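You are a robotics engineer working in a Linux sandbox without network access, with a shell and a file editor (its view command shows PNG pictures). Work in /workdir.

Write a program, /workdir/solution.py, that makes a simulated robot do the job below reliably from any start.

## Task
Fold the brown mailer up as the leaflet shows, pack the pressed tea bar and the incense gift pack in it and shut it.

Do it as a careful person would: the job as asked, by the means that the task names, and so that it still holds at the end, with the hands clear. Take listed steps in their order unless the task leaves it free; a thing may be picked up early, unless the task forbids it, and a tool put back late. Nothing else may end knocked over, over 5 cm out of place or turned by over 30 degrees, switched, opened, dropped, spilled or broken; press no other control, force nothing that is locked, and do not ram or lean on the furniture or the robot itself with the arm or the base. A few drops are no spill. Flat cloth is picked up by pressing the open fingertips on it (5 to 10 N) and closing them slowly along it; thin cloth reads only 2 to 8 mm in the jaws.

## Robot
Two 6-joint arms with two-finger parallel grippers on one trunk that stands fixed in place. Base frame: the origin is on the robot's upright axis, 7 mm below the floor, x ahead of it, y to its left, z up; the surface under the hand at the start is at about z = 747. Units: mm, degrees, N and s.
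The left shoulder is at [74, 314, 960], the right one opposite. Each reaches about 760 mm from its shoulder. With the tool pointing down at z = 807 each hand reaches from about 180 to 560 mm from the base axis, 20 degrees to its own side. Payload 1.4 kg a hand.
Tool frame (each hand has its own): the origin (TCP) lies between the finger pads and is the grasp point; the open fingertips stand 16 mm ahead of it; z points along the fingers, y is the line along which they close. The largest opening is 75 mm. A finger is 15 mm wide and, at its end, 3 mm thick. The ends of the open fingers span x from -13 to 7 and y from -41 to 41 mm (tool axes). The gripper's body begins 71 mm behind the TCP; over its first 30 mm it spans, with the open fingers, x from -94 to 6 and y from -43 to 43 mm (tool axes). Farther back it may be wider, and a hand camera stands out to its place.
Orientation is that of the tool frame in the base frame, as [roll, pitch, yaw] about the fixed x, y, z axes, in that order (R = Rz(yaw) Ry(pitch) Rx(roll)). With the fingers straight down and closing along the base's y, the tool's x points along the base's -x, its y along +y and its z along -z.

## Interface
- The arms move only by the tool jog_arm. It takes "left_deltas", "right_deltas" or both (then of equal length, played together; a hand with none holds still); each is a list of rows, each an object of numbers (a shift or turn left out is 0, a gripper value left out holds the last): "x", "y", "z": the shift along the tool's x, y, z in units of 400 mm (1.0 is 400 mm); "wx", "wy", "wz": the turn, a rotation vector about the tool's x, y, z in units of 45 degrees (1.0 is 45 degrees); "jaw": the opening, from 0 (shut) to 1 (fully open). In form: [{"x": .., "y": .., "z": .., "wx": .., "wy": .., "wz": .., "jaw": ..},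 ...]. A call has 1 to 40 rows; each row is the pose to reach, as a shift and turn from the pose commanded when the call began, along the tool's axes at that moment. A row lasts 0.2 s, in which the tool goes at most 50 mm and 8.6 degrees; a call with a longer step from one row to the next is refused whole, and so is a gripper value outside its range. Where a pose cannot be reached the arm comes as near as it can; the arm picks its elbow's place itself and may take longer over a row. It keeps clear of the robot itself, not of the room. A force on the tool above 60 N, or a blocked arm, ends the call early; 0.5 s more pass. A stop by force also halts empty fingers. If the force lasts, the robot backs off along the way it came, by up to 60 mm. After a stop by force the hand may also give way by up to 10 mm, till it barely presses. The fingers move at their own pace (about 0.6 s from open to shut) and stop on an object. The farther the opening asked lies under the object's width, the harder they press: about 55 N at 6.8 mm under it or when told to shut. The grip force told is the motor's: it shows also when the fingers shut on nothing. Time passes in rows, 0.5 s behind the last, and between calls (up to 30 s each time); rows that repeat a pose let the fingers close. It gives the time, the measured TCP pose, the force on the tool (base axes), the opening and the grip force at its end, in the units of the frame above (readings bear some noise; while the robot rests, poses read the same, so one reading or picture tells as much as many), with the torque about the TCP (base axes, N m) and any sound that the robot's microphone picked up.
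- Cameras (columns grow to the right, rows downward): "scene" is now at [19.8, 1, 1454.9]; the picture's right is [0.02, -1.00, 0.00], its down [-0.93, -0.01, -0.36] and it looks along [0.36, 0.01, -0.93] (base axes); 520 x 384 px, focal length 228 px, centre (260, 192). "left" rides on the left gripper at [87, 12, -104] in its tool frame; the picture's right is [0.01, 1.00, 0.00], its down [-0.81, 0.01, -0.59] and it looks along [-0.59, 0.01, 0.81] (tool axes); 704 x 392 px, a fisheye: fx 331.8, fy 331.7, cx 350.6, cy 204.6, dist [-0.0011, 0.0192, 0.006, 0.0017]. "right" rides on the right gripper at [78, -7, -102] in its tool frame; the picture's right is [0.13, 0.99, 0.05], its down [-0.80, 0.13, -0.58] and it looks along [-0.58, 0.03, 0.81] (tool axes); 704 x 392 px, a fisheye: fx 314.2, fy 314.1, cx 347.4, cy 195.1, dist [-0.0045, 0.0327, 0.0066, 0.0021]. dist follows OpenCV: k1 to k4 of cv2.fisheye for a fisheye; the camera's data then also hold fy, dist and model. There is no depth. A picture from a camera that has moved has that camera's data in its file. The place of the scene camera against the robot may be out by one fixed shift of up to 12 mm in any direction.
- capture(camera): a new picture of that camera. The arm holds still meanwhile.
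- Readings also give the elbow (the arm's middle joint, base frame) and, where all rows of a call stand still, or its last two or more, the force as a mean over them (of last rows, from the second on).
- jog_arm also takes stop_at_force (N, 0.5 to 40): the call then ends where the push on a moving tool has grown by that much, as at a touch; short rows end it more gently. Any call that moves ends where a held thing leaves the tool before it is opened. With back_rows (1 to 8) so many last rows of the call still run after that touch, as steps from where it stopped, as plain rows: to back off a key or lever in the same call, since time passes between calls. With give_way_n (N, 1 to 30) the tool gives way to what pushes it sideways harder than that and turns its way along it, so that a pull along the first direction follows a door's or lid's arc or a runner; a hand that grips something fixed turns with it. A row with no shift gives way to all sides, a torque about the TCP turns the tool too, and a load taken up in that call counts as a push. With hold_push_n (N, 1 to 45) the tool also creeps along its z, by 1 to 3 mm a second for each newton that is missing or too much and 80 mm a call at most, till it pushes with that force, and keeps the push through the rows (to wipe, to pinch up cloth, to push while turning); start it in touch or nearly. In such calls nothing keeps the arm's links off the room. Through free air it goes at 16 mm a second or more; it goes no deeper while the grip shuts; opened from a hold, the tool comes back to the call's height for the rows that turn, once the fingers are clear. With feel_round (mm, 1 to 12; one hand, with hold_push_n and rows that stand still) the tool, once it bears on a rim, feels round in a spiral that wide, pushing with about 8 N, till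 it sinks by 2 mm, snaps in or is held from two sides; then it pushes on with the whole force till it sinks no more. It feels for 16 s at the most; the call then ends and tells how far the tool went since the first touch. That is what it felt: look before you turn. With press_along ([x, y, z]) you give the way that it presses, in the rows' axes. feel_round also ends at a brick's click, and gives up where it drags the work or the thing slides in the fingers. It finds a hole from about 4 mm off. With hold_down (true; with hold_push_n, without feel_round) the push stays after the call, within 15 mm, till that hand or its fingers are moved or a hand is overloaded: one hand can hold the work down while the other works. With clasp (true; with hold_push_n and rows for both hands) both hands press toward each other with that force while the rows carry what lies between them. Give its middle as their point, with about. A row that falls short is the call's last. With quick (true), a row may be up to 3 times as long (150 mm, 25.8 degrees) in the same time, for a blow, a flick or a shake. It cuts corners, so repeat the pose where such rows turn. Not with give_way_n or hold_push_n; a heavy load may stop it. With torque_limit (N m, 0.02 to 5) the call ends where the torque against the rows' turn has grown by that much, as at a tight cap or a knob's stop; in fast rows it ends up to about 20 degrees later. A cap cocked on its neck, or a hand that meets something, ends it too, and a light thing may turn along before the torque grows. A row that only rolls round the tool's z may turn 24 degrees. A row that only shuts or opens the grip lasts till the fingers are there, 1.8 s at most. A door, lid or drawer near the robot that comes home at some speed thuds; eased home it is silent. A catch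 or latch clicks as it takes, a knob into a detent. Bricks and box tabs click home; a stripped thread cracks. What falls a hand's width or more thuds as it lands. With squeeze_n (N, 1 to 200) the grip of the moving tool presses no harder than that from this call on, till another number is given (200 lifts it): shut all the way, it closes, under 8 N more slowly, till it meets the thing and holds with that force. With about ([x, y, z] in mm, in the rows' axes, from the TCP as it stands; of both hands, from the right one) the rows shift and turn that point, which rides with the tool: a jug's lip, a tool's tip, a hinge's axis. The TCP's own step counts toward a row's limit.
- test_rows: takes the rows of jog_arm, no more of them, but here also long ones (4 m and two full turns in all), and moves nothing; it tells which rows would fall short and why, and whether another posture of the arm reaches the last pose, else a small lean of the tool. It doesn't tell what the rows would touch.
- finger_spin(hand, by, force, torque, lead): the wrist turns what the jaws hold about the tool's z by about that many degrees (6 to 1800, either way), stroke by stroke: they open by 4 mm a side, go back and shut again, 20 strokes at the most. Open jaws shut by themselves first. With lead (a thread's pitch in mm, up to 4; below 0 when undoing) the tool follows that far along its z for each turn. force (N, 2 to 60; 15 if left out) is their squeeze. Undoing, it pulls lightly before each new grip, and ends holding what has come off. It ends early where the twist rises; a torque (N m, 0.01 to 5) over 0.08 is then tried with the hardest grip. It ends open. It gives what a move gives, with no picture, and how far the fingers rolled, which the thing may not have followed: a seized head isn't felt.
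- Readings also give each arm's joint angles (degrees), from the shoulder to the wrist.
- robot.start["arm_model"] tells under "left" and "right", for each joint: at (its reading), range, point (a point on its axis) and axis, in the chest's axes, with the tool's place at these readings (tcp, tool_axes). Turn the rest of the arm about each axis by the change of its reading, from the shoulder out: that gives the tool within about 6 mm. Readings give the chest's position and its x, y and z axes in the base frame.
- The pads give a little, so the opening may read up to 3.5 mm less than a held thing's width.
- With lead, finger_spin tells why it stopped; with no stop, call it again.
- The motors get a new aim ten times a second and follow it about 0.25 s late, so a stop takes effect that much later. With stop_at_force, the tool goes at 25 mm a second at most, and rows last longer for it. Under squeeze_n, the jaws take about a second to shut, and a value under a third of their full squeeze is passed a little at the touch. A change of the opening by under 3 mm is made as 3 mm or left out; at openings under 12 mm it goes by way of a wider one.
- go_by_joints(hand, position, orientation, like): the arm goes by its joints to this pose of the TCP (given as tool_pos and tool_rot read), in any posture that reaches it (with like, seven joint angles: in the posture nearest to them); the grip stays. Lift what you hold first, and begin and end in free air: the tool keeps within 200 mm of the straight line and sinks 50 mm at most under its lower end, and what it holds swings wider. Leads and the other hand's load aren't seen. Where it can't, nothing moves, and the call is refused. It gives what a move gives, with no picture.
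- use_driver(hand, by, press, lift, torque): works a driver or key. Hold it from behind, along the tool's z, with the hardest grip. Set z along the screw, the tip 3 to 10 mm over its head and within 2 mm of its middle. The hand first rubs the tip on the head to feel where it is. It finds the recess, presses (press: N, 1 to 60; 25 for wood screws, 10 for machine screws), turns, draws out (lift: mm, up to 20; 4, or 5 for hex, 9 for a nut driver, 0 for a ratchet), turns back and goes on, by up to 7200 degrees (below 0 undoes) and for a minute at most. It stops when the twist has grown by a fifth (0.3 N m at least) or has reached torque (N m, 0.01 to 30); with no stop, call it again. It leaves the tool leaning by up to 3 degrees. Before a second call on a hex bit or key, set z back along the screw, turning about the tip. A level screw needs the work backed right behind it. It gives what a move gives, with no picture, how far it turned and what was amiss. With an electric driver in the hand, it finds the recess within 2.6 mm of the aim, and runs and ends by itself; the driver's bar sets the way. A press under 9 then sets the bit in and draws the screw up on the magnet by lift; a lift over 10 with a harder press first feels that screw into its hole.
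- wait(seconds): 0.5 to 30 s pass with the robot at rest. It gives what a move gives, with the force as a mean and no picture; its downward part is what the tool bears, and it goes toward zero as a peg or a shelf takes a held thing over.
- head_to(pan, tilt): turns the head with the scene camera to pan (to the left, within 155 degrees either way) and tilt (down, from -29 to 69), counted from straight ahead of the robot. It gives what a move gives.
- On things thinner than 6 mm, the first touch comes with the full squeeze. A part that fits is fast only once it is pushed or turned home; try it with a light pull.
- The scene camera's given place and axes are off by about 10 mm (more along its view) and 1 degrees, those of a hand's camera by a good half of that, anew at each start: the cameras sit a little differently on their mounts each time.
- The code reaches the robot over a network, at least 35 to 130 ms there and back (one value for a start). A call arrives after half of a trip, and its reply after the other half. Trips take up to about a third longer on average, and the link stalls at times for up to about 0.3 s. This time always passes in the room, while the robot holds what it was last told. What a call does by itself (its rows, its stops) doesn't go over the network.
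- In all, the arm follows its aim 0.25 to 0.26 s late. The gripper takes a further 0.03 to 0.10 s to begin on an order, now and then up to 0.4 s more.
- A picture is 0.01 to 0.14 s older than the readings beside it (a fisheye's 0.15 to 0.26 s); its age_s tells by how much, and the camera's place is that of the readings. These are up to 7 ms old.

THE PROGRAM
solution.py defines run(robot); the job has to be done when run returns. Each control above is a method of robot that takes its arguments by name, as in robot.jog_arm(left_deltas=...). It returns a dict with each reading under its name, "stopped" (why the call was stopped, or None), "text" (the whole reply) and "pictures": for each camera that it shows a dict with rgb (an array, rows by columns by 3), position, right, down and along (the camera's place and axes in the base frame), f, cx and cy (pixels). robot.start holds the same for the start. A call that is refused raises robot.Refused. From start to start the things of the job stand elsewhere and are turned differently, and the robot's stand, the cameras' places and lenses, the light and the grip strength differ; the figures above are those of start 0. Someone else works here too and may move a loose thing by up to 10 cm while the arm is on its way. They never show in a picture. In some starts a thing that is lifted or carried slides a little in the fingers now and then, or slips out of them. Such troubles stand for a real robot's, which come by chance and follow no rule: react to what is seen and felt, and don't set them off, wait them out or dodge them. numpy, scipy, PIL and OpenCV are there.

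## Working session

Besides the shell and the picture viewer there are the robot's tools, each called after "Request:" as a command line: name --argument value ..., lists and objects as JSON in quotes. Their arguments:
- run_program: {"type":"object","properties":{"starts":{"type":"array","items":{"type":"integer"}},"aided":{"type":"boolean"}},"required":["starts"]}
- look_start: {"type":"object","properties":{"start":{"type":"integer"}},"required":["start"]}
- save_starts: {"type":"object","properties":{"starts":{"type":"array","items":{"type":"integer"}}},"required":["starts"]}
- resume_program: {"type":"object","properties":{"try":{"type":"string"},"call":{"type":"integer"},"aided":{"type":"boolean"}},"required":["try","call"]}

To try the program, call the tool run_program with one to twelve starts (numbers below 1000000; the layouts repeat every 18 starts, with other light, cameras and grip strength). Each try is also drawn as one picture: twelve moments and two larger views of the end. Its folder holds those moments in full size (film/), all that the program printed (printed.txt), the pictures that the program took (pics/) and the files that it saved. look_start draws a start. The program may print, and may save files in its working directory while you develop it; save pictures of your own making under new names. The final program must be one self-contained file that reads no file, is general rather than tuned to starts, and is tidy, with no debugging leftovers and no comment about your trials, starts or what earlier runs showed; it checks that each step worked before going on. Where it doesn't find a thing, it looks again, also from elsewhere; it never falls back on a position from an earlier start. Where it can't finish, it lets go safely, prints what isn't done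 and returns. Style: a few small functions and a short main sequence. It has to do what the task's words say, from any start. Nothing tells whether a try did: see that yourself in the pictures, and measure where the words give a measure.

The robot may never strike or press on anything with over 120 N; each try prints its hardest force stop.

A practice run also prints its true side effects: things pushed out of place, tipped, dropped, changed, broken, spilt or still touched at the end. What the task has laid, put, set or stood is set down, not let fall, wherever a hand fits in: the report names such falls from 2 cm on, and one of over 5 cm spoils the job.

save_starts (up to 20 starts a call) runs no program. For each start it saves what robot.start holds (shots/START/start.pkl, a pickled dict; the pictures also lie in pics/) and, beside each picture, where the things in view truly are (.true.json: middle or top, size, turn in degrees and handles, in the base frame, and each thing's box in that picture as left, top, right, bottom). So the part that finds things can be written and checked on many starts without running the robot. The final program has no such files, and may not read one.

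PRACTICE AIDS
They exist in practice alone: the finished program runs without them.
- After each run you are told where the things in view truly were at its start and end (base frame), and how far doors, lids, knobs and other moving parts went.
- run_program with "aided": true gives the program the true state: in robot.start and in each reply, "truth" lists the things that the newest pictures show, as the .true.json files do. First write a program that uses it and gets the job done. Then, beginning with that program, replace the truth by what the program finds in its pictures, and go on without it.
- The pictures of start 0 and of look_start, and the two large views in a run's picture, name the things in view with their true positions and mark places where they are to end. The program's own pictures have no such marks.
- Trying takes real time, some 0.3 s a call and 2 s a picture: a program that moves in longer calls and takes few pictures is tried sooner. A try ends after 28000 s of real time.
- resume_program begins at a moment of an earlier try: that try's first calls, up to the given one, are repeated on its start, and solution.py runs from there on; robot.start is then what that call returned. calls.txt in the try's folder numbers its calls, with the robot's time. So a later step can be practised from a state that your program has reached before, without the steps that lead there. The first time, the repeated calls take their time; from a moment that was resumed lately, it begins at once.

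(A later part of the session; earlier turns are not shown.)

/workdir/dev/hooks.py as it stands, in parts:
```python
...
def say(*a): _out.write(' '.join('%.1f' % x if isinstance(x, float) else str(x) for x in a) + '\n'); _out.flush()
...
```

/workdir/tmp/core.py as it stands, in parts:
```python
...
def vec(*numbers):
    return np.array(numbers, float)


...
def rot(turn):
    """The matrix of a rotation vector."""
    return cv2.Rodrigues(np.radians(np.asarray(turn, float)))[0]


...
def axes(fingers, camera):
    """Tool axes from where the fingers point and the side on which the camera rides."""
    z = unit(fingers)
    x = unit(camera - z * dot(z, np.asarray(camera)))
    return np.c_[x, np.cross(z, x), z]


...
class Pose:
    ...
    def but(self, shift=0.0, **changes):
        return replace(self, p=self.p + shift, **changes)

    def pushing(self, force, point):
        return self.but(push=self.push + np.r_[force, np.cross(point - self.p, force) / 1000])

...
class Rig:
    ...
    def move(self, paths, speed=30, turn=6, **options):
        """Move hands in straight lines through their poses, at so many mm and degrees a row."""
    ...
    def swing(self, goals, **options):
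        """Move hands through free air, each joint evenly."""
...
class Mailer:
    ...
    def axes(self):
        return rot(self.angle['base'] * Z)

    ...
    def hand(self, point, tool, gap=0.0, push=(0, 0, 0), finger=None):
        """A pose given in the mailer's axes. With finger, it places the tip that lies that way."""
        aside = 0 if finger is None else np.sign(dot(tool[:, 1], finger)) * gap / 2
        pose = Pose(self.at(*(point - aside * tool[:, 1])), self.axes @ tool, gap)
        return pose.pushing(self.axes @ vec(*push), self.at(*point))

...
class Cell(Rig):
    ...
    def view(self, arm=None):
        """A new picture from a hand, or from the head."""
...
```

```bash
cd /workdir && cat src/3_mailer.py src/4_vision.py src/5_cell.py
```

```text
# ---------------------------------------------------------------- the mailer

BOARD = 3.0


def mirrored(half):
    return half + [(-u, v) for u, v in half[::-1]]


def cutting_pattern():
    """For each panel: its parent, a point on its crease, the way it extends, and its outline."""
    ear = [(94.9, 57.5), (140, 57.5), (144, 61), (144, 96.5), (119, 110), (94.9, 111.5)]
    panels = {
        'base': (None, (0, 0), (0, 1), mirrored([(98.4, -54), (98.4, 54)])),
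        'front': ('base', (0, -54), (0, -1),
                  mirrored([(4, -103.8), (8.7, -108), (10, -113), (94.9, -113), (94.9, -54)])),
        'back': ('base', (0, 54), (0, 1), mirrored([(94.9, 54), (94.9, 113)])),
        'lid': ('back', (0, 113), (0, 1), mirrored([(86.8, 113), (86.8, 217.6)])),
        'tuck': ('lid', (0, 217.6), (0, 1),
                 mirrored([(82.3, 217.6), (82.3, 252), (79.7, 261), (73, 268), (64, 271)])),
    }
    for side in (1, -1):
        for name, parent, u, outline in (
                ('front ear', 'front', 94.9, [(u, -v) for u, v in ear[::-1]]),
                ('back ear', 'back', 94.9, ear),
                ('outer', 'base', 98.4, [(98.4, -55.5), (157.3, -55.5), (157.3, 55.5), (98.4, 55.5)]),
                ('top', ('outer', side), 157.3, [(157.3, -52), (164.2, -52), (164.2, 52), (157.3, 52)]),
                ('inner', ('top', side), 164.2,
                 [(164.2, -52), (221, -48.5), (221, -39), (224, -37), (224, -20), (221, -18), (221, 18),
                  (224, 20), (224, 37), (221, 39), (221, 48.5), (164.2, 52)]),
                ('wing', 'lid', 86.8,
                 [(86.8, 116), (100, 119.5), (112, 129), (124.5, 143), (137, 162), (137, 195), (86.8, 212)])):
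            panels[name, side] = (parent, (side * u, 0), (side, 0),
                                  [(side * a, b) for a, b in outline[::side]])
    return panels


PANELS = cutting_pattern()
NAMES = list(PANELS)


def panel_map():
    """A picture of the flat blank, two pixels to the millimetre, that holds each panel's number."""
    picture = np.full((1200, 1200), 255, np.uint8)
    for number, (_, _, _, outline) in enumerate(PANELS.values()):
        cv2.fillPoly(picture, [np.round(2 * vec(*outline) + 600).astype(np.int32)], number)
    return picture


def rim_samples(step=4.0):
    """Points along all rims and creases, with their directions and their panels' numbers."""
    found = []
    for number, (_, _, _, outline) in enumerate(PANELS.values()):
        corners = np.c_[outline, np.full(len(outline), BOARD / 2)]
        for a, b in zip(corners, np.roll(corners, -1, 0)):
            count = int(norm(b - a) / step)
            found += [(a + (b - a) * (k + 0.5) / count, unit(b - a), number) for k in range(count)]
    return [np.array(column) for column in zip(*found)]


def carries(crease, panel):
    return panel is not None and (panel == crease or carries(crease, PANELS[panel][0]))


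PANEL_MAP = panel_map()
RIM, RIM_WAY, RIM_PANEL = rim_samples()
CARRIED = np.array([[carries(crease, panel) for crease in NAMES] for panel in NAMES])


class Mailer:
    """Where the mailer is and how far each crease is folded; the angle of 'base' is its yaw."""

    def __init__(self, origin, yaw):
        self.origin = vec(*origin)
        self.angle = dict.fromkeys(NAMES, 0.0) | {'base': yaw}

    def folded(self, angles=()):
        other = Mailer(self.origin, 0)
        other.angle = self.angle | dict(angles)
        return other

    @property
    def axes(self):
        return rot(self.angle['base'] * Z)

    def at(self, u, v, z):
        return self.origin + self.axes @ vec(u, v, z)

    def frames(self):
        """For each panel the turn and shift that take points of the flat blank into the room."""
        frames = {'base': (self.axes, self.origin)}
        for name, (parent, crease, way, _) in list(PANELS.items())[1:]:
            turn, shift = frames[parent]
            pivot, fold = vec(*crease, BOARD / 2), rot(self.angle[name] * vec(way[1], -way[0], 0))
            frames[name] = turn @ fold, shift + turn @ (pivot - fold @ pivot)
        return frames

    def on(self, panel, u, v, z=BOARD / 2):
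        """Where a point of the flat blank is now, in the mailer's axes."""
        turn, shift = self.frames()[panel]
        return self.axes.T @ (shift + turn @ vec(u, v, z) - self.origin)

    def hand(self, point, tool, gap=0.0, push=(0, 0, 0), finger=None):
        """A pose given in the mailer's axes. With finger, it places the tip that lies that way."""
        aside = 0 if finger is None else np.sign(dot(tool[:, 1], finger)) * gap / 2
        pose = Pose(self.at(*(point - aside * tool[:, 1])), self.axes @ tool, gap)
        return pose.pushing(self.axes @ vec(*push), self.at(*point))

    def depth(self, eye, rays):
        """How far along each ray the card is met first (infinite for none)."""
        nearest = np.full(rays.shape[:-1], np.inf)
        for number, (turn, shift) in enumerate(self.frames().values()):
            start, way = (eye - shift) @ turn, rays @ turn
            for face in (0, BOARD):
                far = (face - start[2]) / (way[..., 2] + 1e-9)
                cell = (2 * (start[:2] + far[..., None] * way[..., :2]) + 600.5).clip(0, 1199).astype(int)
                met = (PANEL_MAP[cell[..., 1], cell[..., 0]] == number) & (far > 0)
                nearest = np.where(met, np.minimum(nearest, far), nearest)
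        return nearest

    def rims(self):
        """The rim points in the room: places, directions, panel normals, and motion per unknown."""
        turns, shifts = map(np.array, zip(*self.frames().values()))
        creases = np.array([(*panel[1], BOARD / 2) for panel in PANELS.values()])
        spindles = np.array([Z] + [(way[1], -way[0], 0) for _, _, way, _ in list(PANELS.values())[1:]])
        pivots = shifts + np.einsum('nij,nj->ni', turns, creases)
        spindles = np.radians(np.einsum('nij,nj->ni', turns, spindles))
        turns = turns[RIM_PANEL]
        points = shifts[RIM_PANEL] + np.einsum('nij,nj->ni', turns, RIM)
        by_angle = np.cross(spindles, points[:, None] - pivots) * CARRIED[RIM_PANEL][..., None]
        motion = np.concatenate([np.tile(np.eye(3), (len(points), 1, 1)), by_angle], 1)
        return points, np.einsum('nij,nj->ni', turns, RIM_WAY), turns[:, :, 2], motion


# ---------------------------------------------------------------- pictures

# The outline of a finger as its camera sees it, from the middle of its tip's inner edge.
FINGER = vec((-55.9, 2.1, -60), (-6.3, -0.5, -2), (5.8, 0, -0.3), (7, 2.5, -0.8),
             (7.8, 6.8, -29.2), (9.1, 23.2, -71.8))


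def sample(image, pixels):
    """The image's values at an array of (column, row)."""
    pixels = np.atleast_2d(pixels).astype(np.float32)
    grid = pixels.reshape(len(pixels), -1, 2)
    values = cv2.remap(image, grid, None, cv2.INTER_CUBIC, borderMode=cv2.BORDER_REPLICATE)
    return values.reshape(pixels.shape[:-1] + image.shape[2:])


def block(*spans):
    return vec(*itertools.product(*spans))


def hand_parts(pose):
    """The fingers, body and camera of a hand, each as the corners of a convex piece."""
    finger = np.r_[block((-7, 7), (0, 3), (0,)), block((-70, 9), (0, 26), (-72, -84))]
    parts = [(finger + Y * pose.gap / 2) * (1, side, 1) for side in (1, -1)]
    parts += [block((-94, 9), (-45, 45), (-78, -125)), block((-78, -10), (-34, 34), (-125, -225))]
    parts += [block((0, 105), (-22, 22), (-105, -150))]
    return [pose.p + part @ pose.R.T for part in parts]


class View:
    """A picture, with the best knowledge of where it was taken from."""

    def __init__(self, picture):
        self.lens = {key: value for key, value in picture.items() if key != 'rgb'}
        self.eye = vec(*picture['position'])
        self.axes = np.c_[picture['right'], picture['down'], picture['along']]
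        self.rgb = cv2.GaussianBlur(picture['rgb'].astype(np.float32), (0, 0), 0.7) + 6
        self.warmth = np.log(self.rgb[..., 0] / self.rgb[..., 2])
        self.hidden = (self.rgb.max(2) < 14).astype(np.uint8)
        self.hidden[[0, -1]] = self.hidden[:, [0, -1]] = 1
        self.pivot, self.doubt = self.eye, np.zeros(6)

    def project(self, points):
        lens, local = self.lens, (points - self.eye) @ self.axes
        off = norm(local[..., :2]) + 1e-9
        angle = np.arctan2(off, local[..., 2])
        if 'dist' in lens:
            angle = np.minimum(angle, 1.8)
            radius = angle * np.polyval([*lens['dist'][::-1], 1], angle ** 2)
        else:
            radius = np.tan(np.minimum(angle, 1.5))
        focal = vec(lens['f'], lens.get('fy', lens['f']))
        return local[..., :2] * (radius / off)[..., None] * focal + (lens['cx'], lens['cy'])

    def across(self, points, ways, outward):
        """Edges in the picture: their pixels, their normals, and pixels per mm outward."""
        pixels = self.project(points)
        normals = unit(self.project(points + 0.1 * ways) - pixels)[:, ::-1] * (1, -1)
        scale = dot(normals, self.project(points + 0.1 * outward) - pixels) / 0.1
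        return pixels, normals * np.sign(scale)[:, None], abs(scale)

    def hide(self, corners):
        """Mark what a convex piece of the robot covers."""
        points = (corners[:, None] + corners[None]).reshape(-1, 3) / 2
        points = points[unit(points - self.eye) @ self.axes[:, 2] > 0]
        if len(points) > 2:
            cv2.fillConvexPoly(self.hidden, cv2.convexHull(self.project(points).astype(np.int32)), 1)

    def shows(self, pixels, margin=4):
        grown = cv2.dilate(self.hidden, np.ones((2 * margin + 1,) * 2))
        return sample(grown.astype(np.float32), pixels) < 0.5

    def nudge(self, change):
        turn = rot(change[3:])
        self.eye = self.pivot + change[:3] + turn @ (self.eye - self.pivot)
        self.axes, self.pivot = turn @ self.axes, self.pivot + change[:3]

    def learn_colours(self, mailer):
        """How warm the card and the table look in this picture."""
        around = self.project(mailer.origin + block(range(-260, 261, 10), range(-260, 261, 10), (0,)))
        seen = sample(self.warmth, around[self.shows(around, 8)].reshape(-1, 2).tolist() + [(0, 0)])
        cold, warm = np.percentile(seen, (5, 97))
        for _ in range(3):
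            middle = (cold + warm) / 2
            cold, warm = np.median(seen[seen <= middle]), np.percentile(seen[seen >= middle], 70)
        self.cold, self.warm = cold, max(warm, cold + 0.5)


def match_rims(view, mailer, rims, reach):
    """Find the card's outline against the table near where the model has it.

    Gives the numbers of the rim points found, their outward directions, the pixels per mm
    that way, and by how many pixels each has to move outward.
    """
    points, ways, normals, _ = rims
    rays = unit(points - view.eye)
    outward = unit(np.cross(ways, rays))
    outward *= np.sign(dot(outward, np.cross(ways, normals)))[:, None]
    points = points + normals * BOARD / 2 * np.sign(dot(normals, outward))[:, None]
    pixels, across, scale = view.across(points, ways, outward)
    beyond = points + outward * np.maximum(vec(1, 4)[:, None], vec(1, 3.5)[:, None] / (scale + 0.01))[..., None]
    free = np.isinf(mailer.depth(view.eye, unit(beyond - view.eye))).all(0)
    chosen = np.flatnonzero(free & view.shows(pixels))
    if not len(chosen):
        return chosen, outward[chosen], scale[chosen], scale[chosen]
    offsets = np.arange(-reach - 3, reach + 3.01, 0.25)
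    lines = pixels[chosen, None] + across[chosen, None] * offsets[:, None]
    card = (sample(view.warmth, lines) - view.cold) / (view.warm - view.cold)
    brown = sample(view.rgb[..., 0] - np.float32(np.exp(view.cold)) * view.rgb[..., 2], lines)
    drop = (brown[:, 8:-16] - brown[:, 16:-8]) * (card[:, :-24] > 0.7) * (abs(card[:, 24:]) < 0.25)
    drop *= view.shows(lines[:, 12:-12], 2) * (1 - 0.5 * abs(offsets[12:-12]) / reach)
    found = drop.max(1) > 4
    chosen = chosen[found]
    return chosen, outward[chosen], scale[chosen], offsets[12:-12][drop[found].argmax(1)]


def fit(mailer, views, doubt, reaches=(20, 14, 9, 6, 4, 3)):
    """Move the model, and each view within its own doubt, until their outlines agree.

    doubt holds how far the origin and the angles may be off. Gives the number of rim points
    that agree, and the doubt that is left.
    """
    doubts = np.concatenate([doubt] + [view.doubt for view in views])
    moved = np.zeros(len(doubts))
    for view in views:
        view.learn_colours(mailer)
    for reach in reaches:
        rims, rows, misses, widths = mailer.rims(), [], [], []
        for k, view in enumerate(views):
            near = reach if 'dist' in view.lens else max(reach / 3, 1.5)
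            chosen, outward, scale, miss = match_rims(view, mailer, rims, near)
            row = np.zeros((len(chosen), len(doubts)))
            row[:, :len(doubt)] = np.einsum('nij,nj->ni', rims[3][chosen], outward)
            lever = np.radians(np.cross(rims[0][chosen] - view.pivot, outward))
            row[:, len(doubt) + 6 * k:][:, :6] = -np.c_[outward, lever]
            rows.append(row * scale[:, None] * doubts)
            misses.append(miss)
            widths.append(np.full(len(miss), near / 4))
        rows, misses, widths = np.vstack(rows), np.concatenate(misses), np.concatenate(widths)
        step = np.zeros(len(doubts))
        for _ in range(8):
            weights = 0.3 / (widths ** 2 + (rows @ step - misses) ** 2)
            system = rows.T @ (rows * weights[:, None]) + np.eye(len(doubts))
            step = np.linalg.solve(system, rows.T @ (weights * misses) - moved)
        moved += step
        change = step * doubts
        mailer.origin = mailer.origin + change[:3]
        mailer.angle = {name: mailer.angle[name] + by for name, by in zip(NAMES, change[3:])}
        for view, by in zip(views, change[len(doubt):].reshape(-1, 6)):
            view.nudge(by)
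    left = np.sqrt(np.diag(np.linalg.inv(system))) * doubts
    return int((abs(rows @ step - misses) < 1.5 * widths).sum()), left[:len(doubt)]


def doubts(place=0.0, yaw=0.0, angles=(), others=0.0, height=0.0):
    return vec(place, place, height, yaw, *(dict(angles).get(name, others) for name in NAMES[1:]))


def find_blank(view):
    """Search the head's picture for the flat blank, at any place, turn and likely height."""
    cell, best = 5, (0.55, None)
    for height in (725, 755):
        x, y = np.meshgrid(np.arange(-150, 1000, cell), np.arange(-850, 850, cell))
        pixels = view.project(np.dstack([x, y, np.full(x.shape, height)]))
        warmth, shown = sample(view.warmth, pixels), view.shows(pixels, 1)
        cold = np.percentile(warmth[shown & (abs(x - 430) < 200) & (abs(y) < 550)], 20)
        card = ((warmth - cold - 0.45) * 4).clip(-1, 1).astype(np.float32) * shown
        x, y = np.meshgrid(*[np.arange(-310, 311, cell)] * 2)
        for yaw in range(0, 360, 4):
            flat = (2 * np.dstack([x, y]) @ rot(yaw * Z)[:2, :2] + 600).clip(0, 1199).astype(int)
            inside = (PANEL_MAP[flat[..., 1], flat[..., 0]] < 255).astype(np.float32)
            ring = cv2.dilate(inside, np.ones((9, 9))) - inside
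            shape = (inside / inside.sum() + -ring / ring.sum()) / 2
            _, score, _, (i, j) = cv2.minMaxLoc(cv2.matchTemplate(card, shape, cv2.TM_CCORR))
            if score > best[0]:
                best = score, Mailer((160 + cell * i, -540 + cell * j, 740), wrap(yaw))
    return best[1]


def find_mount(view, gap):
    """Correct a hand camera's place in its tool's axes, from the outline of the open fingers."""
    points, ways = [], []
    for side in (1, -1):
        corners = (FINGER + Y * gap / 2) * (1, side, 1)
        for a, b, count in zip(corners, corners[1:], (12, 3, 2, 8, 10)):
            points += list(np.linspace(a, b, count + 2)[1:-1])
            ways += [side * unit(b - a)] * count
    points, ways = np.array(points), np.array(ways)
    outward = unit(np.cross(ways, points - view.eye))
    light = view.rgb.max(2)
    shifts = block(*[np.arange(-19.2, 19.3, 1.6)] * 3)
    pixels, across = view.project(points - shifts[:, None]), view.across(points, ways, outward)[1]
    smooth = cv2.GaussianBlur(np.log(light + 14), (0, 0), 1.5)
    scores = np.tanh(4 * (sample(smooth, pixels + 3 * across) - sample(smooth, pixels - 3 * across)))
    eye, turn, change = view.eye, view.axes, np.r_[shifts[scores.mean(1).argmax()], 0, 0, 0]

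    def misses(change, goals=0.0):
        view.eye, view.axes = eye + change[:3], turn @ rot(change[3:])
        return np.r_[dot(view.project(points) - goals, across) / 0.4, change / vec(5, 5, 5, 0.4, 0.4, 0.4)]
    for reach in (5, 3, 2):
        misses(change)
        offsets = np.arange(-reach - 1, reach + 1.01, 0.125)
        lines = view.project(points)[:, None] + across[:, None] * offsets[:, None]
        values = sample(light, lines)
        goals = lines[np.arange(len(lines)), 8 + (values[:, 16:] - values[:, :-16]).argmax(1)]
        change = least_squares(misses, change, args=(goals,), loss='cauchy', f_scale=reach).x
    return eye + change[:3], turn @ rot(change[3:])


# ---------------------------------------------------------------- seeing and calibrating

CLEAR = 960.0  # a height at which the hands pass over the table


class Cell(Rig):
    """The robot with what it knows of the table and the mailer."""

    def __init__(self, robot):
        super().__init__(robot)
        self.box = self.head = None
        self.surveys = []

    def arm_on(self, side):
        """The arm on the mailer's right (1) or left (-1), with its lid away from the robot."""
        return self.right if side > 0 else self.left

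    def view(self, arm=None):
        """A new picture from a hand, or from the head."""
        name = arm.name if arm else 'scene'
        view = View(self.robot.capture(camera=name)['pictures'][name])
        if arm is None:
            view.eye, view.axes = self.head or (view.eye, view.axes)
            view.pivot, view.doubt = vec(380, 0, 740), vec(0.7, 0.7, 0.7, 0.3, 0.3, 0.1)
            view.hide(block((0, 172), (-420, 420), (830, 892)))
        elif arm.mount:
            self.place_view(view, arm, arm.pose)
        else:
            return view
        for other in self.arms:
            parts = hand_parts(other.pose)
            if other is not arm:
                joints = other.chain(other.solve(other.read))[0]
                thick = block(*[(-33, 33)] * 3)
                parts += [np.r_[a + thick, b + thick] for a, b in zip(joints[1:4], joints[2:5])]
            for part in parts[:3] if other is arm else parts:
                view.hide(part)
        return view

    @staticmethod
    def place_view(view, arm, pose):
        view.eye, view.axes = pose.p + pose.R @ arm.mount[0], pose.R @ arm.mount[1]
        view.pivot, view.doubt = pose.p, vec(1.5, 1.5, 1.0, 0.3, 0.3, 0.3)

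    def rest_pose(self, arm):
        return Pose(vec(250, 400 * arm.side, CLEAR), DOWN)

    def park(self, *arms):
        """Take hands straight up and then out to their sides."""
        arms = arms or self.arms
        self.move({arm: arm.aim.but(Z * max(CLEAR - 60 - arm.aim.p[2], 0)) for arm in arms})
        self.swing({arm: self.rest_pose(arm) for arm in arms}, rest=1)

    def find_blank(self):
        """Find the flat blank with the head, turning it where that fails."""
        for pan in (0, -25, 25):
            self.note(self.robot.head_to(pan=pan, tilt=62))
            view = self.view()
            self.box = find_blank(view)
            if self.box:
                fit(self.box, [view], doubts(20, 5, height=15))
                return
        raise Trouble('the flat blank is not in sight')

    def survey(self, looks):
        """Look at the flat blank from several poses, and learn the arms' and cameras' errors."""
        shots, middle = [], self.box.at(0, 30, 0)
        for arm in self.arms:
            for ahead, aside, up, fingers, camera in looks:
                flip = vec(1, arm.side, 1)
                place = vec(np.clip(middle[0] + ahead, 290, 460), middle[1] + aside * arm.side, middle[2] + up)
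                pose = Pose(place, axes(flip * fingers, flip * camera))
                while arm.margin(pose) < 5 and pose.p[1] * arm.side < 250:
                    pose = pose.but(15 * arm.side * Y)
                if arm.margin(pose) >= 5:
                    self.swing({arm: pose}, rest=2)
                    shots.append((arm, self.view(arm), arm.read, arm.way, arm.pose))
            self.park(arm)
        for arm in self.arms:
            if not arm.mount:
                self.learn_mount(arm, [shot for shot in shots if shot[0] is arm])
        sightings = []
        for arm, view, read, way, pose in shots:
            self.place_view(view, arm, pose)
            for part in hand_parts(pose)[:3]:
                view.hide(part)
            view.pivot, view.doubt = view.eye, vec(12, 12, 10, 3, 3, 3)
            if fit(self.box, [view], doubts(), (60, 45, 30, 20, 12, 8, 5, 3, 3))[0] > 70:
                tool = view.axes @ arm.mount[1].T
                tip = view.eye - tool @ arm.mount[0] - self.box.origin
                sightings.append((arm, arm.solve(read), way, Pose(tip @ self.box.axes, self.box.axes.T @ tool)))
        self.surveys.append((np.r_[self.box.origin[:2], self.box.angle['base']], sightings))
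        self.calibrate()

    @staticmethod
    def learn_mount(arm, shots):
        _, first, read, _, _ = shots[0]
        view = View(first.lens | {'rgb': np.mean([shot[1].rgb for shot in shots], 0)})
        view.eye, view.axes = (view.eye - read.p) @ read.R, read.R.T @ view.axes
        arm.mount = find_mount(view, read.gap)

    def calibrate(self):
        """Fit the arms' errors, the table's height and the blank's places to all sightings."""
        count = len(ARM_DOUBT)

        def misses(unknowns):
            errors = dict(zip(self.arms, unknowns[:2 * count].reshape(2, -1) * ARM_DOUBT))
            result = [unknowns[:2 * count]]
            for (x, y, yaw), (_, sightings) in zip(unknowns[2 * count + 1:].reshape(-1, 3), self.surveys):
                blank = Mailer((x, y, unknowns[2 * count]), yaw)
                for arm, q, way, seen in sightings:
                    pose, seen = arm.true_pose(q, way, errors=errors[arm]), blank.hand(seen.p, seen.R)
                    result += [(pose.p - seen.p + 25 * (pose.R - seen.R)[:, 2]) / vec(1.6, 1.6, 0.8),
                               turn_of(pose.R @ seen.R.T) / 0.35]
            return np.concatenate(result)
        start = np.concatenate([np.zeros(2 * count), self.box.origin[2:]] + [place for place, _ in self.surveys])
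        unknowns = least_squares(misses, start, loss='soft_l1', f_scale=2.5, x_scale='jac', max_nfev=12).x
        self.misses = misses(unknowns)  #DEV
        for arm, errors in zip(self.arms, unknowns[:2 * count].reshape(2, -1) * ARM_DOUBT):
            arm.errors = errors
            arm.aim = arm.pose.but(gap=arm.aim.gap)
        self.box = Mailer((*unknowns[-3:-1], unknowns[2 * count]), unknowns[-1])
        self.head = None
        view = self.view()
        view.pivot, view.doubt = view.eye, vec(10, 10, 14, 1, 1, 1)
        fit(self.box, [view], doubts(), (45, 30, 20, 12, 6, 4, 3))
        self.head = view.eye, view.axes


# Where the hands look at the blank from: ahead, to their own side, up; fingers and camera.
FIRST_LOOKS = (
    (-30, 130, 150, (0.1, -0.3, -1), (-1, 0, 0)),
    (0, 60, 110, (0.3, 0.2, -1), (-0.3, 1, 0)),
    (40, 30, 110, (-0.3, -0.1, -1), (-1, -1, 0)),
)
MORE_LOOKS = (
    (-40, 150, 80, (0, -1, -1), (-1, 0, 0)),
    (70, 60, 90, (0.2, -0.3, -1), (0, 1, 0)),
    (-110, -20, 80, (-0.5, -0.3, -1), (0, 1, 0)),
    (-20, -60, 80, (0, 0, -1), (-1, 0, 0)),
    (-60, 120, 80, (0.2, 0.4, -1), (-1, -1.5, 0)),
)
```

```bash
cd /workdir && cat dev/hooks.py dev/t2.py m.py; ls dev shots/0 runs 2>/dev/null | head -80
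```

```text
# ---------------------------------------------------------------- DEV HOOKS
import pickle, base64, zlib, traceback, time, builtins, sys, types
np.set_printoptions(precision=1, suppress=True, linewidth=200)
_out = open('out.txt', 'w')
def say(*a): _out.write(' '.join('%.1f' % x if isinstance(x, float) else str(x) for x in a) + '\n'); _out.flush()
TN = {'front wall': 'front', 'back wall': 'back', 'lid': 'lid', 'tuck flap': 'tuck'}
for _s, _k in (('left', -1), ('right', 1)):
    for _a, _b in (('front ear', 'front ear'), ('back ear', 'back ear'), ('outer wall', 'outer'), ('wall top', 'top'), ('inner wall', 'inner'), ('lid wing', 'wing')): TN[_s + ' ' + _a] = (_b, _k)
def sn(n): return {'front': 'F', 'back': 'B', 'lid': 'Lid', 'tuck': 'Tk', 'base': 'yaw'}[n] if isinstance(n, str) else 'LR'[n[1] > 0] + ''.join(w[0] for w in n[0].split())
def angs(a): return ' '.join('%s=%.0f' % (sn(n), a[n]) for n in NAMES if n in a and abs(a[n]) > 1.5)
class Spy:
    def __init__(s, robot):
        s.r = robot; s.n = 0; s.start = robot.start; s.Refused = robot.Refused; s.T = {}; s.A = {}; s.pics = []; s.c = None; s.verbose = 0; s.shown = {}; s.take(robot.start)
    def take(s, r):
        new = {}
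        for t in r.get('truth', []):
            s.T[t['name']] = t
            if 'now' in t: new[TN[t['name'][13:]]] = t['now']
        s.A |= new
        m = s.T.get('brown mailer')
        if m: new['M'] = (int(m['centre'][0]), int(m['centre'][1]), int(m['centre'][2]), int(m['yaw']), m['tilt'])
        ch = {k: v for k, v in new.items() if (v != s.shown.get(k) if k == 'M' else abs(v - s.shown.get(k, 0)) > .7)}
        if s.verbose: s.shown |= ch
        return ' '.join('M%s' % (v,) if k == 'M' else '%s=%.0f' % (sn(k), v) for k, v in ch.items())
    def __getattr__(s, name):
        def call(**kw):
            r = getattr(s.r, name)(**kw); s.n += 1; tr = s.take(r)
            if name == 'capture': s.pics.append((s.n, kw['camera'], r['pictures'][kw['camera']]))
            ex = [l for l in r['text'].split('\n') if not l.startswith(('left_', 'right_', 'left joints', 'right joints', 'chest', 'head', 'clock'))] if name != 'capture' else []
            if ex or s.verbose and (name != 'capture' or tr):
                o = []
                if s.c and s.c.box and name == 'jog_arm':
                    s.c.note(r); b = s.c.box
                    for a in s.c.arms:
                        if a.name + '_deltas' in kw: o.append('%s%s F%s g%.1f/%.0f' % (a.name[0], (a.pose.p - b.origin) @ b.axes, (np.array(r[a.name + '_force']) @ b.axes).round().astype(int), a.read.gap, r[a.name+'_gripper_force']))
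                say(s.n, *o, '|', tr, *ex)
            return r
        return call
FITS = []
_fit = fit
def fit(mailer, views, doubt, *a):
    before = (mailer.origin.copy(), dict(mailer.angle)); vs = [(v.lens, v.eye, v.axes, v.pivot, v.doubt, np.packbits(v.hidden), v.raw) for v in views]
    r = _fit(mailer, views, doubt, *a)
    FITS.append(dict(n=SPY.n, before=before, after=(mailer.origin.copy(), dict(mailer.angle)), views=vs, poses=[(v.eye, v.axes) for v in views], doubt=doubt, args=a, truth=dict(SPY.A), T=SPY.T.get('brown mailer'), result=r))
    return r
_vi = View.__init__
def _init(s, p): _vi(s, p); s.raw = p['rgb']
View.__init__ = _init
def pack_state(c):
    P = lambda p: None if p is None else (p.p, p.R, p.gap, p.push)
    d = {k: v for k, v in c.__dict__.items() if k not in ('robot', 'left', 'right', 'arms', 'reply', 'box', 'surveys')}
    return dict(d=d, box=c.box and (c.box.origin, c.box.angle), surveys=[(p, [(a.name, q, w, P(s)) for a, q, w, s in S]) for p, S in c.surveys], A=SPY.A, T=SPY.T,
                arms=[(a.errors, a.way, a.mount, P(a.aim), P(a.command), a.adrift) for a in c.arms], n=SPY.n)
def mark(c, name):
    c.wait(0.5); say('MARK', name, SPY.n, 't', c.reply['clock'], '| true', angs(SPY.A)); pickle.dump(pack_state(c), open(f'state_{name}.pkl', 'wb'))
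def restore(c):
    s = pickle.loads(zlib.decompress(base64.b64decode(STATE))); c.__dict__ |= s['d']; SPY.n += s['n']; SPY.A = s['A'] | SPY.A; SPY.T = s['T'] | SPY.T
    c.box = Mailer(s['box'][0], 0); c.box.angle = s['box'][1]
    c.surveys = [(p, [(getattr(c, a), q, w, Pose(*x)) for a, q, w, x in S]) for p, S in s['surveys']]
    for a, (e, w, m, aim, cmd, ad) in zip(c.arms, s['arms']): a.errors, a.way, a.mount, a.aim, a.command, a.adrift = e, w, m, Pose(*aim), Pose(*cmd), ad
def snap(c, *cams):
    for k in cams: c.robot.capture(camera={'s': 'scene', 'l': 'left', 'r': 'right'}[k]); say('  pic', len(SPY.pics) - 1, k)
def run(robot):
    global SPY
    SPY = Spy(robot); c = SPY.c = Cell(SPY)
    try:
        if STATE: restore(c)
        trial(c)
    except Exception: say(traceback.format_exc())
    finally:
        say('END', SPY.n, '| true', angs(SPY.A)); pickle.dump((SPY.pics, FITS), open('log.pkl', 'wb'))
def pinch_up(c, arm, crease, way, length, camera, moment, top=35, N=26, sq=12, lean=0*X):
    box = c.box; spindle = np.cross(way, Z); crease = crease + Z * 1.5
    def pose(a, gap, N=0, f=0, up=0, share=0, back=7):
        turn = rot(a * spindle); tool = turn @ rot(-3.5 * spindle) @ axes(-Z+lean, camera)
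        p = box.hand(crease - back * way + Z * (1.5 + up), tool, gap, -N * (1 - share) * Z, finger=-way)
        return p.pushing(box.axes @ (f * turn @ Z - N * share * Z), box.at(*(crease + length * turn @ way)))
    g = min(length + 16, 75); bk = g - length - 4
    c.swing({arm: pose(0, g, up=60, back=bk)})
    c.move({arm: [pose(0, g, up=15, back=bk), pose(0, g, up=-1, back=bk)]}, speed=10)
    c.move({arm: pose(0, g, N, share=.15, back=bk)})
    g = length + 8
    c.move({arm: pose(0, g, N, share=.15)}, speed=2); snap(c, arm.name[0])
    c.play({arm: [(arm.links(arm.aim), arm.aim.but(gap=0))]}, rest=3, squeeze_n=sq)
    for a in (7, 15, 25, top):
        c.move({arm: pose(a, g, N, moment / length * min(a / 15, 1)).but(gap=0)}, turn=5)
    snap(c, arm.name[0])
    c.move({arm: pose(top / 2, g, N).but(gap=0)})
    c.play({arm: [(arm.links(arm.aim), arm.aim.but(gap=75))]}, rest=2, squeeze_n=200)
    c.move({arm: [pose(top / 2, 75), pose(top / 2, 75, up=60, back=8)]}, speed=15)
def trial(c):
    SPY.verbose=1
    pinch_up(c, c.right, vec(30,-54,0), -Y, 59, X, 220, lean=-.25*X); snap(c,'r')
    fit(c.box,[c.view(c.right),c.view()],doubts(5,2,{'front':15})); say(c.box.origin,angs(c.box.angle))
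    pinch_up(c, c.right, vec(164,0,0), X, 57, -Y, 130); snap(c,'r')
import sys,glob,pickle,cv2,numpy as np,os
# montage of logged pictures: m.py [run] [indices] [cols] [scale]
if os.path.exists('tmp/a.png'): os.remove('tmp/a.png')
d=sorted(glob.glob('runs/*'),key=os.path.getmtime)[-1] if sys.argv[1]=='-' else glob.glob('runs/%s*'%sys.argv[1])[0]
L=pickle.load(open(d+'/log.pkl','rb'))[0]
idx=eval(sys.argv[2]) if len(sys.argv)>2 and sys.argv[2]!='-' else range(len(L))
cols=int(sys.argv[3]) if len(sys.argv)>3 else 2
sc=float(sys.argv[4]) if len(sys.argv)>4 else 1
ims=[]
for i in idx:
    if i>=len(L): continue
    n,c,p=L[i];a=p['rgb'][:,:,::-1]
    a=cv2.resize(a[90:247,119:401],(704,392),interpolation=cv2.INTER_CUBIC) if c=='scene' else a[::-1,::-1].copy()
    a=cv2.resize(a,None,fx=sc,fy=sc,interpolation=cv2.INTER_AREA if sc<1 else cv2.INTER_CUBIC)
    cv2.putText(a,f'{i} {c} #{n}',(5,20),0,.6,(0,255,255),2);ims.append(a)
while len(ims)%cols: ims.append(ims[0]*0)
cv2.imwrite('tmp/a.png',np.vstack([np.hstack(ims[i:i+cols]) for i in range(0,len(ims),cols)]))
print(d,len(L))
dev:
e1.py
e10.py
e2.py
e3.py
e4.py
e5.py
e6.py
e7.py
e8.py
e9.py
hooks.py
lib0.py
lib1.py
t1.py
t2.py

runs:
003_start0
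004_start0
005_start0
005_start17
006_start17
007_start17
008_start17
009_start17
010_start17
011_start17
012_start17
013_start17
014_start17
014_start35
015_start10
015_start4
015_start7
016_start17
017_start17
018_start17

shots/0:
pics
start.pkl
```

```bash
cd /workdir; ls start0/pics pics | head -50; cat shots/17/pics/*scene*.true.json | head -150
```

```text
pics:

start0/pics:
000_left.json
000_left.png
000_right.json
000_right.png
000_scene.json
000_scene.png
{"time_s": 0.0, "things": [{"name": "brown mailer", "centre": [395.0, 37.0, 735.0], "size": [196.0, 108.0, 3.0], "yaw": -88.0, "tilt": 0, "foot_top_z": [733.0, 736.0], "box": [222, 205, 276, 233]}, {"name": "pressed tea bar", "centre": [402.0, 321.0, 743.0], "size": [87.0, 44.0, 18.0], "yaw": -76.0, "tilt": 0, "foot_top_z": [733.0, 752.0], "box": [161, 207, 186, 224]}, {"name": "brown mailer inside", "top": [399.0, 37.0, 736.0], "size": [152.0, 81.0], "yaw": -88.0}, {"name": "incense gift pack", "centre": [464.0, -356.0, 742.0], "size": [112.0, 35.0, 18.0], "yaw": -45.0, "tilt": 0, "foot_top_z": [733.0, 751.0], "box": [337, 190, 362, 214]}, {"name": "brown mailer right inner wall", "centre": [402.0, -156.0, 735.0], "handles": [[403.0, -177.0, 735.0]], "moves": "turns", "axis": [-1.0, -0.04, 0.0], "pivot": [401.0, -127.0, 735.0], "now": 0.0, "shut_open": [90.0, 0.0], "box": [291, 205, 310, 230]}, {"name": "brown mailer left outer wall", "centre": [391.0, 165.0, 735.0], "moves": "turns", "axis": [1.0, 0.04, 0.0], "pivot": [392.0, 135.0, 735.0], "now": -0.0, "shut_open": [90.0, 0.0], "box": [205, 206, 224, 234]}, {"name": "brown mailer right wall top", "centre": [401.0, -124.0, 735.0], "moves": "turns", "axis": [-1.0, -0.04, 0.0], "pivot": [401.0, -120.0, 735.0], "now": 0.0, "shut_open": [90.0, 0.0], "box": [289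, 205, 294, 230]}, {"name": "brown mailer left wall top", "centre": [390.0, 198.0, 735.0], "moves": "turns", "axis": [1.0, 0.04, 0.0], "pivot": [390.0, 194.0, 735.0], "now": 0.0, "shut_open": [90.0, 0.0], "box": [204, 208, 208, 233]}, {"name": "brown mailer left front ear", "centre": [309.0, 153.0, 735.0], "handles": [[312.0, 171.0, 735.0]], "moves": "turns", "axis": [1.0, 0.04, 0.0], "pivot": [308.0, 129.0, 735.0], "now": -0.0, "shut_open": [90.0, 0.0], "box": [208, 233, 223, 248]}, {"name": "brown mailer right outer wall", "centre": [400.0, -91.0, 735.0], "moves": "turns", "axis": [-1.0, -0.04, 0.0], "pivot": [399.0, -61.0, 735.0], "now": -0.0, "shut_open": [90.0, 0.0], "box": [274, 204, 293, 231]}, {"name": "brown mailer left inner wall", "centre": [388.0, 230.0, 735.0], "handles": [[388.0, 251.0, 735.0]], "moves": "turns", "axis": [1.0, 0.04, 0.0], "pivot": [390.0, 201.0, 735.0], "now": 0.0, "shut_open": [90.0, 0.0], "box": [188, 208, 206, 233]}, {"name": "brown mailer right front ear", "centre": [317.0, -84.0, 735.0], "handles": [[322.0, -103.0, 735.0]], "moves": "turns", "axis": [-1.0, -0.04, 0.0], "pivot": [314.0, -61.0, 735.0], "now": -0.0, "shut_open": [90.0, 0.0], "box": [275, 231, 290, 246]}, {"name": "brown mailer left back ear", "centre": [473.0, 158.0, 735.0], "handles": [[469.0, 177.0, 735.0]], "moves": "turns", "axis": [1.0, 0.04, 0.0], "pivot": [476.0, 135.0, 735.0], "now": 0.0, "shut_open": [90.0, 0.0], "box": [212, 194, 225, 206]}, {"name": "brown mailer right back ear", "centre": [482.0, -79.0, 735.0], "handles": [[478.0, -97.0, 735.0]], "moves": "turns", "axis": [-1.0, -0.04, 0.0], "pivot": [483.0, -55.0, 735.0], "now": 0.0, "shut_open": [90.0, 0.0], "box": [272, 193, 286, 204]}, {"name": "brown mailer front wall", "centre": [312.0, 34.0, 735.0], "moves":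 "turns", "axis": [-0.04, 1.0, 0.0], "pivot": [341.0, 35.0, 735.0], "now": 0.0, "shut_open": [90.0, 0.0], "box": [222, 231, 277, 249]}, {"name": "brown mailer back wall", "centre": [479.0, 40.0, 735.0], "moves": "turns", "axis": [0.04, -1.0, 0.0], "pivot": [449.0, 39.0, 735.0], "now": -0.0, "shut_open": [90.0, 0.0], "box": [225, 192, 273, 206]}]}
```

View /workdir/start0/pics/000_scene.png

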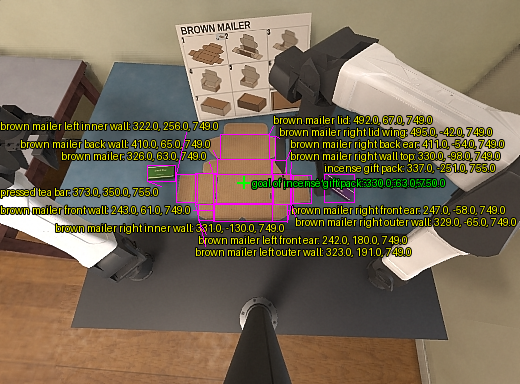

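```bash
cd /workdir && cat > dev/t3.py <<'EOF'
def drag(c, arm, at, N, shift, turn, camera=-Y):
    box = c.box
    p = box.hand(vec(*at, 3), axes(-Z, camera), 75)
    c.swing({arm: p.but(50*Z)})
    c.move({arm: [p.but(12*Z), p.but(-Z)]}, speed=10)
    p = p.pushing(-N*Z, p.p)
    c.move({arm: p})
    q = p.but(box.axes@vec(*shift,0), R=rot(turn*Z)@p.R)
    c.move({arm: q}, speed=6, turn=4)
    c.move({arm: [q.but(push=np.zeros(6)), q.but(60*Z,push=np.zeros(6))]})
    v=c.view(arm)
    m=SPY.T['brown mailer']; say('asked',N,shift,turn,'now',m['centre'],m['yaw'])
    box.origin[:2]=vec(*m['centre'][:2])+c.off; box.angle['base']=m['yaw']
def trial(c):
    SPY.verbose=1
    c.off=c.box.origin[:2]-SPY.T['brown mailer']['centre'][:2]
    drag(c,c.right,(0,30),6,(40,0),0)
    drag(c,c.right,(0,30),6,(0,0),20)
    drag(c,c.right,(0,30),14,(0,0),-20)
    drag(c,c.right,(0,30),3,(0,0),20)
EOF
./mk t3 016 cal
```

```text
resume 016_start17 39
```

Request:
resume_program --try "016_start17" --call 39 --aided true

```text
start 17: the program ran to its end; ended at 108 s after 25 calls; force stops 0; side effects: none; picture: runs/019_start17/film.png
truly, at the start (base frame, mm): brown mailer middle [395.0, 37.0, 735.0], turned -88.0 degrees; pressed tea bar middle [402.0, 321.0, 743.0], turned -76.0 degrees; brown mailer inside top [399.0, 37.0, 736.0], turned -88.0 degrees; incense gift pack middle [464.0, -356.0, 742.0], turned -45.0 degrees; brown mailer right inner wall middle [402.0, -156.0, 735.0], turned to 0.0 degrees (shut 90.0, open 0.0); brown mailer left outer wall middle [391.0, 165.0, 735.0], turned to -0.0 degrees (shut 90.0, open 0.0); brown mailer right wall top middle [401.0, -124.0, 735.0], turned to 0.0 degrees (shut 90.0, open 0.0); brown mailer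 left wall top middle [390.0, 198.0, 735.0], turned to 0.0 degrees (shut 90.0, open 0.0); brown mailer left front ear middle [309.0, 153.0, 735.0], turned to -0.0 degrees (shut 90.0, open 0.0); brown mailer right outer wall middle [400.0, -91.0, 735.0], turned to -0.0 degrees (shut 90.0, open 0.0); brown mailer left inner wall middle [388.0, 230.0, 735.0], turned to 0.0 degrees (shut 90.0, open 0.0); brown mailer right front ear middle [317.0, -84.0, 735.0], turned to -0.0 degrees (shut 90.0, open 0.0); brown mailer left back ear middle [473.0, 158.0, 735.0], turned to 0.0 degrees (shut 90.0, open 0.0); brown mailer right back ear middle [482.0, -79.0, 735.0], turned to 0.0 degrees (shut 90.0, open 0.0); brown mailer front wall middle [312.0, 34.0, 735.0], turned to 0.0 degrees (shut 90.0, open 0.0); brown mailer back wall middle [479.0, 40.0, 735.0], turned to -0.0 degrees (shut 90.0, open 0.0)
truly, at the end (base frame, mm): brown mailer middle [398.0, 19.0, 735.0], turned -86.0 degrees; pressed tea bar middle [402.0, 321.0, 743.0], turned -76.0 degrees; brown mailer inside top [402.0, 19.0, 736.0], turned -86.0 degrees; incense gift pack middle [464.0, -356.0, 742.0], turned -45.0 degrees; brown mailer back wall middle [482.0, 25.0, 735.0], turned to 0.0 degrees (shut 90.0, open 0.0); brown mailer front wall middle [315.0, 14.0, 735.0], turned to 0.0 degrees (shut 90.0, open 0.0); brown mailer right outer wall middle [407.0, -109.0, 735.0], turned to 0.0 degrees (shut 90.0, open 0.0); brown mailer right back ear middle [488.0, -94.0, 735.0], turned to 0.0 degrees (shut 90.0, open 0.0); brown mailer left outer wall middle [390.0, 147.0, 735.0], turned to 0.0 degrees (shut 90.0, open 0.0); brown mailer left back ear middle [472.0, 143.0, 735.0], turned to 0.0 degrees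 (shut 90.0, open 0.0); brown mailer lid middle [563.0, 30.0, 735.0], turned to -0.0 degrees (shut 90.0, open 0.0); brown mailer right front ear middle [324.0, -105.0, 735.0], turned to 0.0 degrees (shut 90.0, open 0.0); brown mailer right wall top middle [409.0, -141.0, 735.0], turned to 0.0 degrees (shut 90.0, open 0.0); brown mailer left front ear middle [308.0, 132.0, 735.0], turned to 0.0 degrees (shut 90.0, open 0.0); brown mailer left wall top middle [388.0, 180.0, 735.0], turned to -0.0 degrees (shut 90.0, open 0.0); brown mailer right lid wing middle [571.0, -79.0, 735.0], turned to 0.0 degrees (shut 90.0, open 0.0)
truly, parts that move: brown mailer right inner wall turns from 90 (shut) to 0 (open) degrees: 0 at the start, 0 to 0 on the way, 0 at the end; brown mailer left outer wall turns from 90 (shut) to 0 (open) degrees: -0 at the start, -0 to -0 on the way, 0 at the end; brown mailer right wall top turns from 90 (shut) to 0 (open) degrees: 0 at the start, 0 to 0 on the way, 0 at the end; brown mailer left wall top turns from 90 (shut) to 0 (open) degrees: 0 at the start, 0 to 0 on the way, -0 at the end; brown mailer left front ear turns from 90 (shut) to 0 (open) degrees: -0 at the start, -0 to -0 on the way, 0 at the end; brown mailer right outer wall turns from 90 (shut) to 0 (open) degrees: -0 at the start, -0 to -0 on the way, 0 at the end; brown mailer left inner wall turns from 90 (shut) to 0 (open) degrees: 0 at the start, 0 to 0 on the way, 0 at the end; brown mailer right front ear turns from 90 (shut) to 0 (open) degrees: -0 at the start, -0 to -0 on the way, 0 at the end
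```

```bash
cd /workdir && ./o 60
```

```text
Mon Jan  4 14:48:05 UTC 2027
/workdir/runs/019_start17
41 r[-5.6 29.3 56.7] F[-2  2  0] g74.9/0 | M(395, 37, 735, -88, 0)
42 r[-4.6 26.8  3.6] F[-3  2  6] g74.9/0 | 
43 r[-3.9 26.6  2.3] F[ 1 -2  5] g74.9/0 | 
44 r[28.9 31.2  4.4] F[-5  3  5] g74.6/0 | M(397, 20, 735, -88, 0)
45 r[39.4 29.7 61.6] F[ 0  0 -1] g74.9/0 | 
asked 6 (40, 0) 0 now [397.0, 20.0, 735.0] -88.0
47 r[-3.5 26.6 51.9] F[ 3 -4  0] g74.9/0 | 
48 r[-1.8 27.6  3.4] F[-1  1  3] g74.9/0 | 
49 r[-0.4 28.2  2. ] F[-1  1  7] g74.9/0 | 
50 r[ 1.6 27.9  2.5] F[ 1 -3  5] g74.9/0 | M(398, 19, 735, -87, 0)
51 r[ 3.5 27.3 57.4] F[ 3 -3  1] g74.9/0 | 
asked 6 (0, 0) 20 now [398.0, 19.0, 735.0] -87.0
53 r[ 2.9 30.  50.6] F[-1  0 -1] g74.9/0 | 
54 r[-0.8 29.4  3.2] F[-1  0  2] g74.9/0 | 
55 r[-0.3 29.1  0.5] F[-1  2 13] g74.9/0 | 
56 r[-0.8 21.8  1. ] F[-1 -2 12] g74.9/0 | 
57 r[-3.5 29.  63.3] F[ 0  0 -1] g74.9/0 | 
asked 14 (0, 0) -20 now [398.0, 19.0, 735.0] -87.0
59 r[-4.4 26.8 52.7] F[ 1 -4  0] g74.9/0 | 
60 r[-1.3 27.7  3.3] F[-1  2  3] g74.9/0 | 
61 r[-0.2 28.   2.9] F[ 3 -2  3] g74.9/0 | 
62 r[ 0.5 29.3  2.8] F[ 3 -4  3] g74.9/0 | M(398, 19, 735, -86, 0)
63 r[ 4.4 25.6 51.2] F[ 2 -3 -1] g74.9/0 | 
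asked 3 (0, 0) 20 now [398.0, 19.0, 735.0] -86.0
END 64 | true 
```

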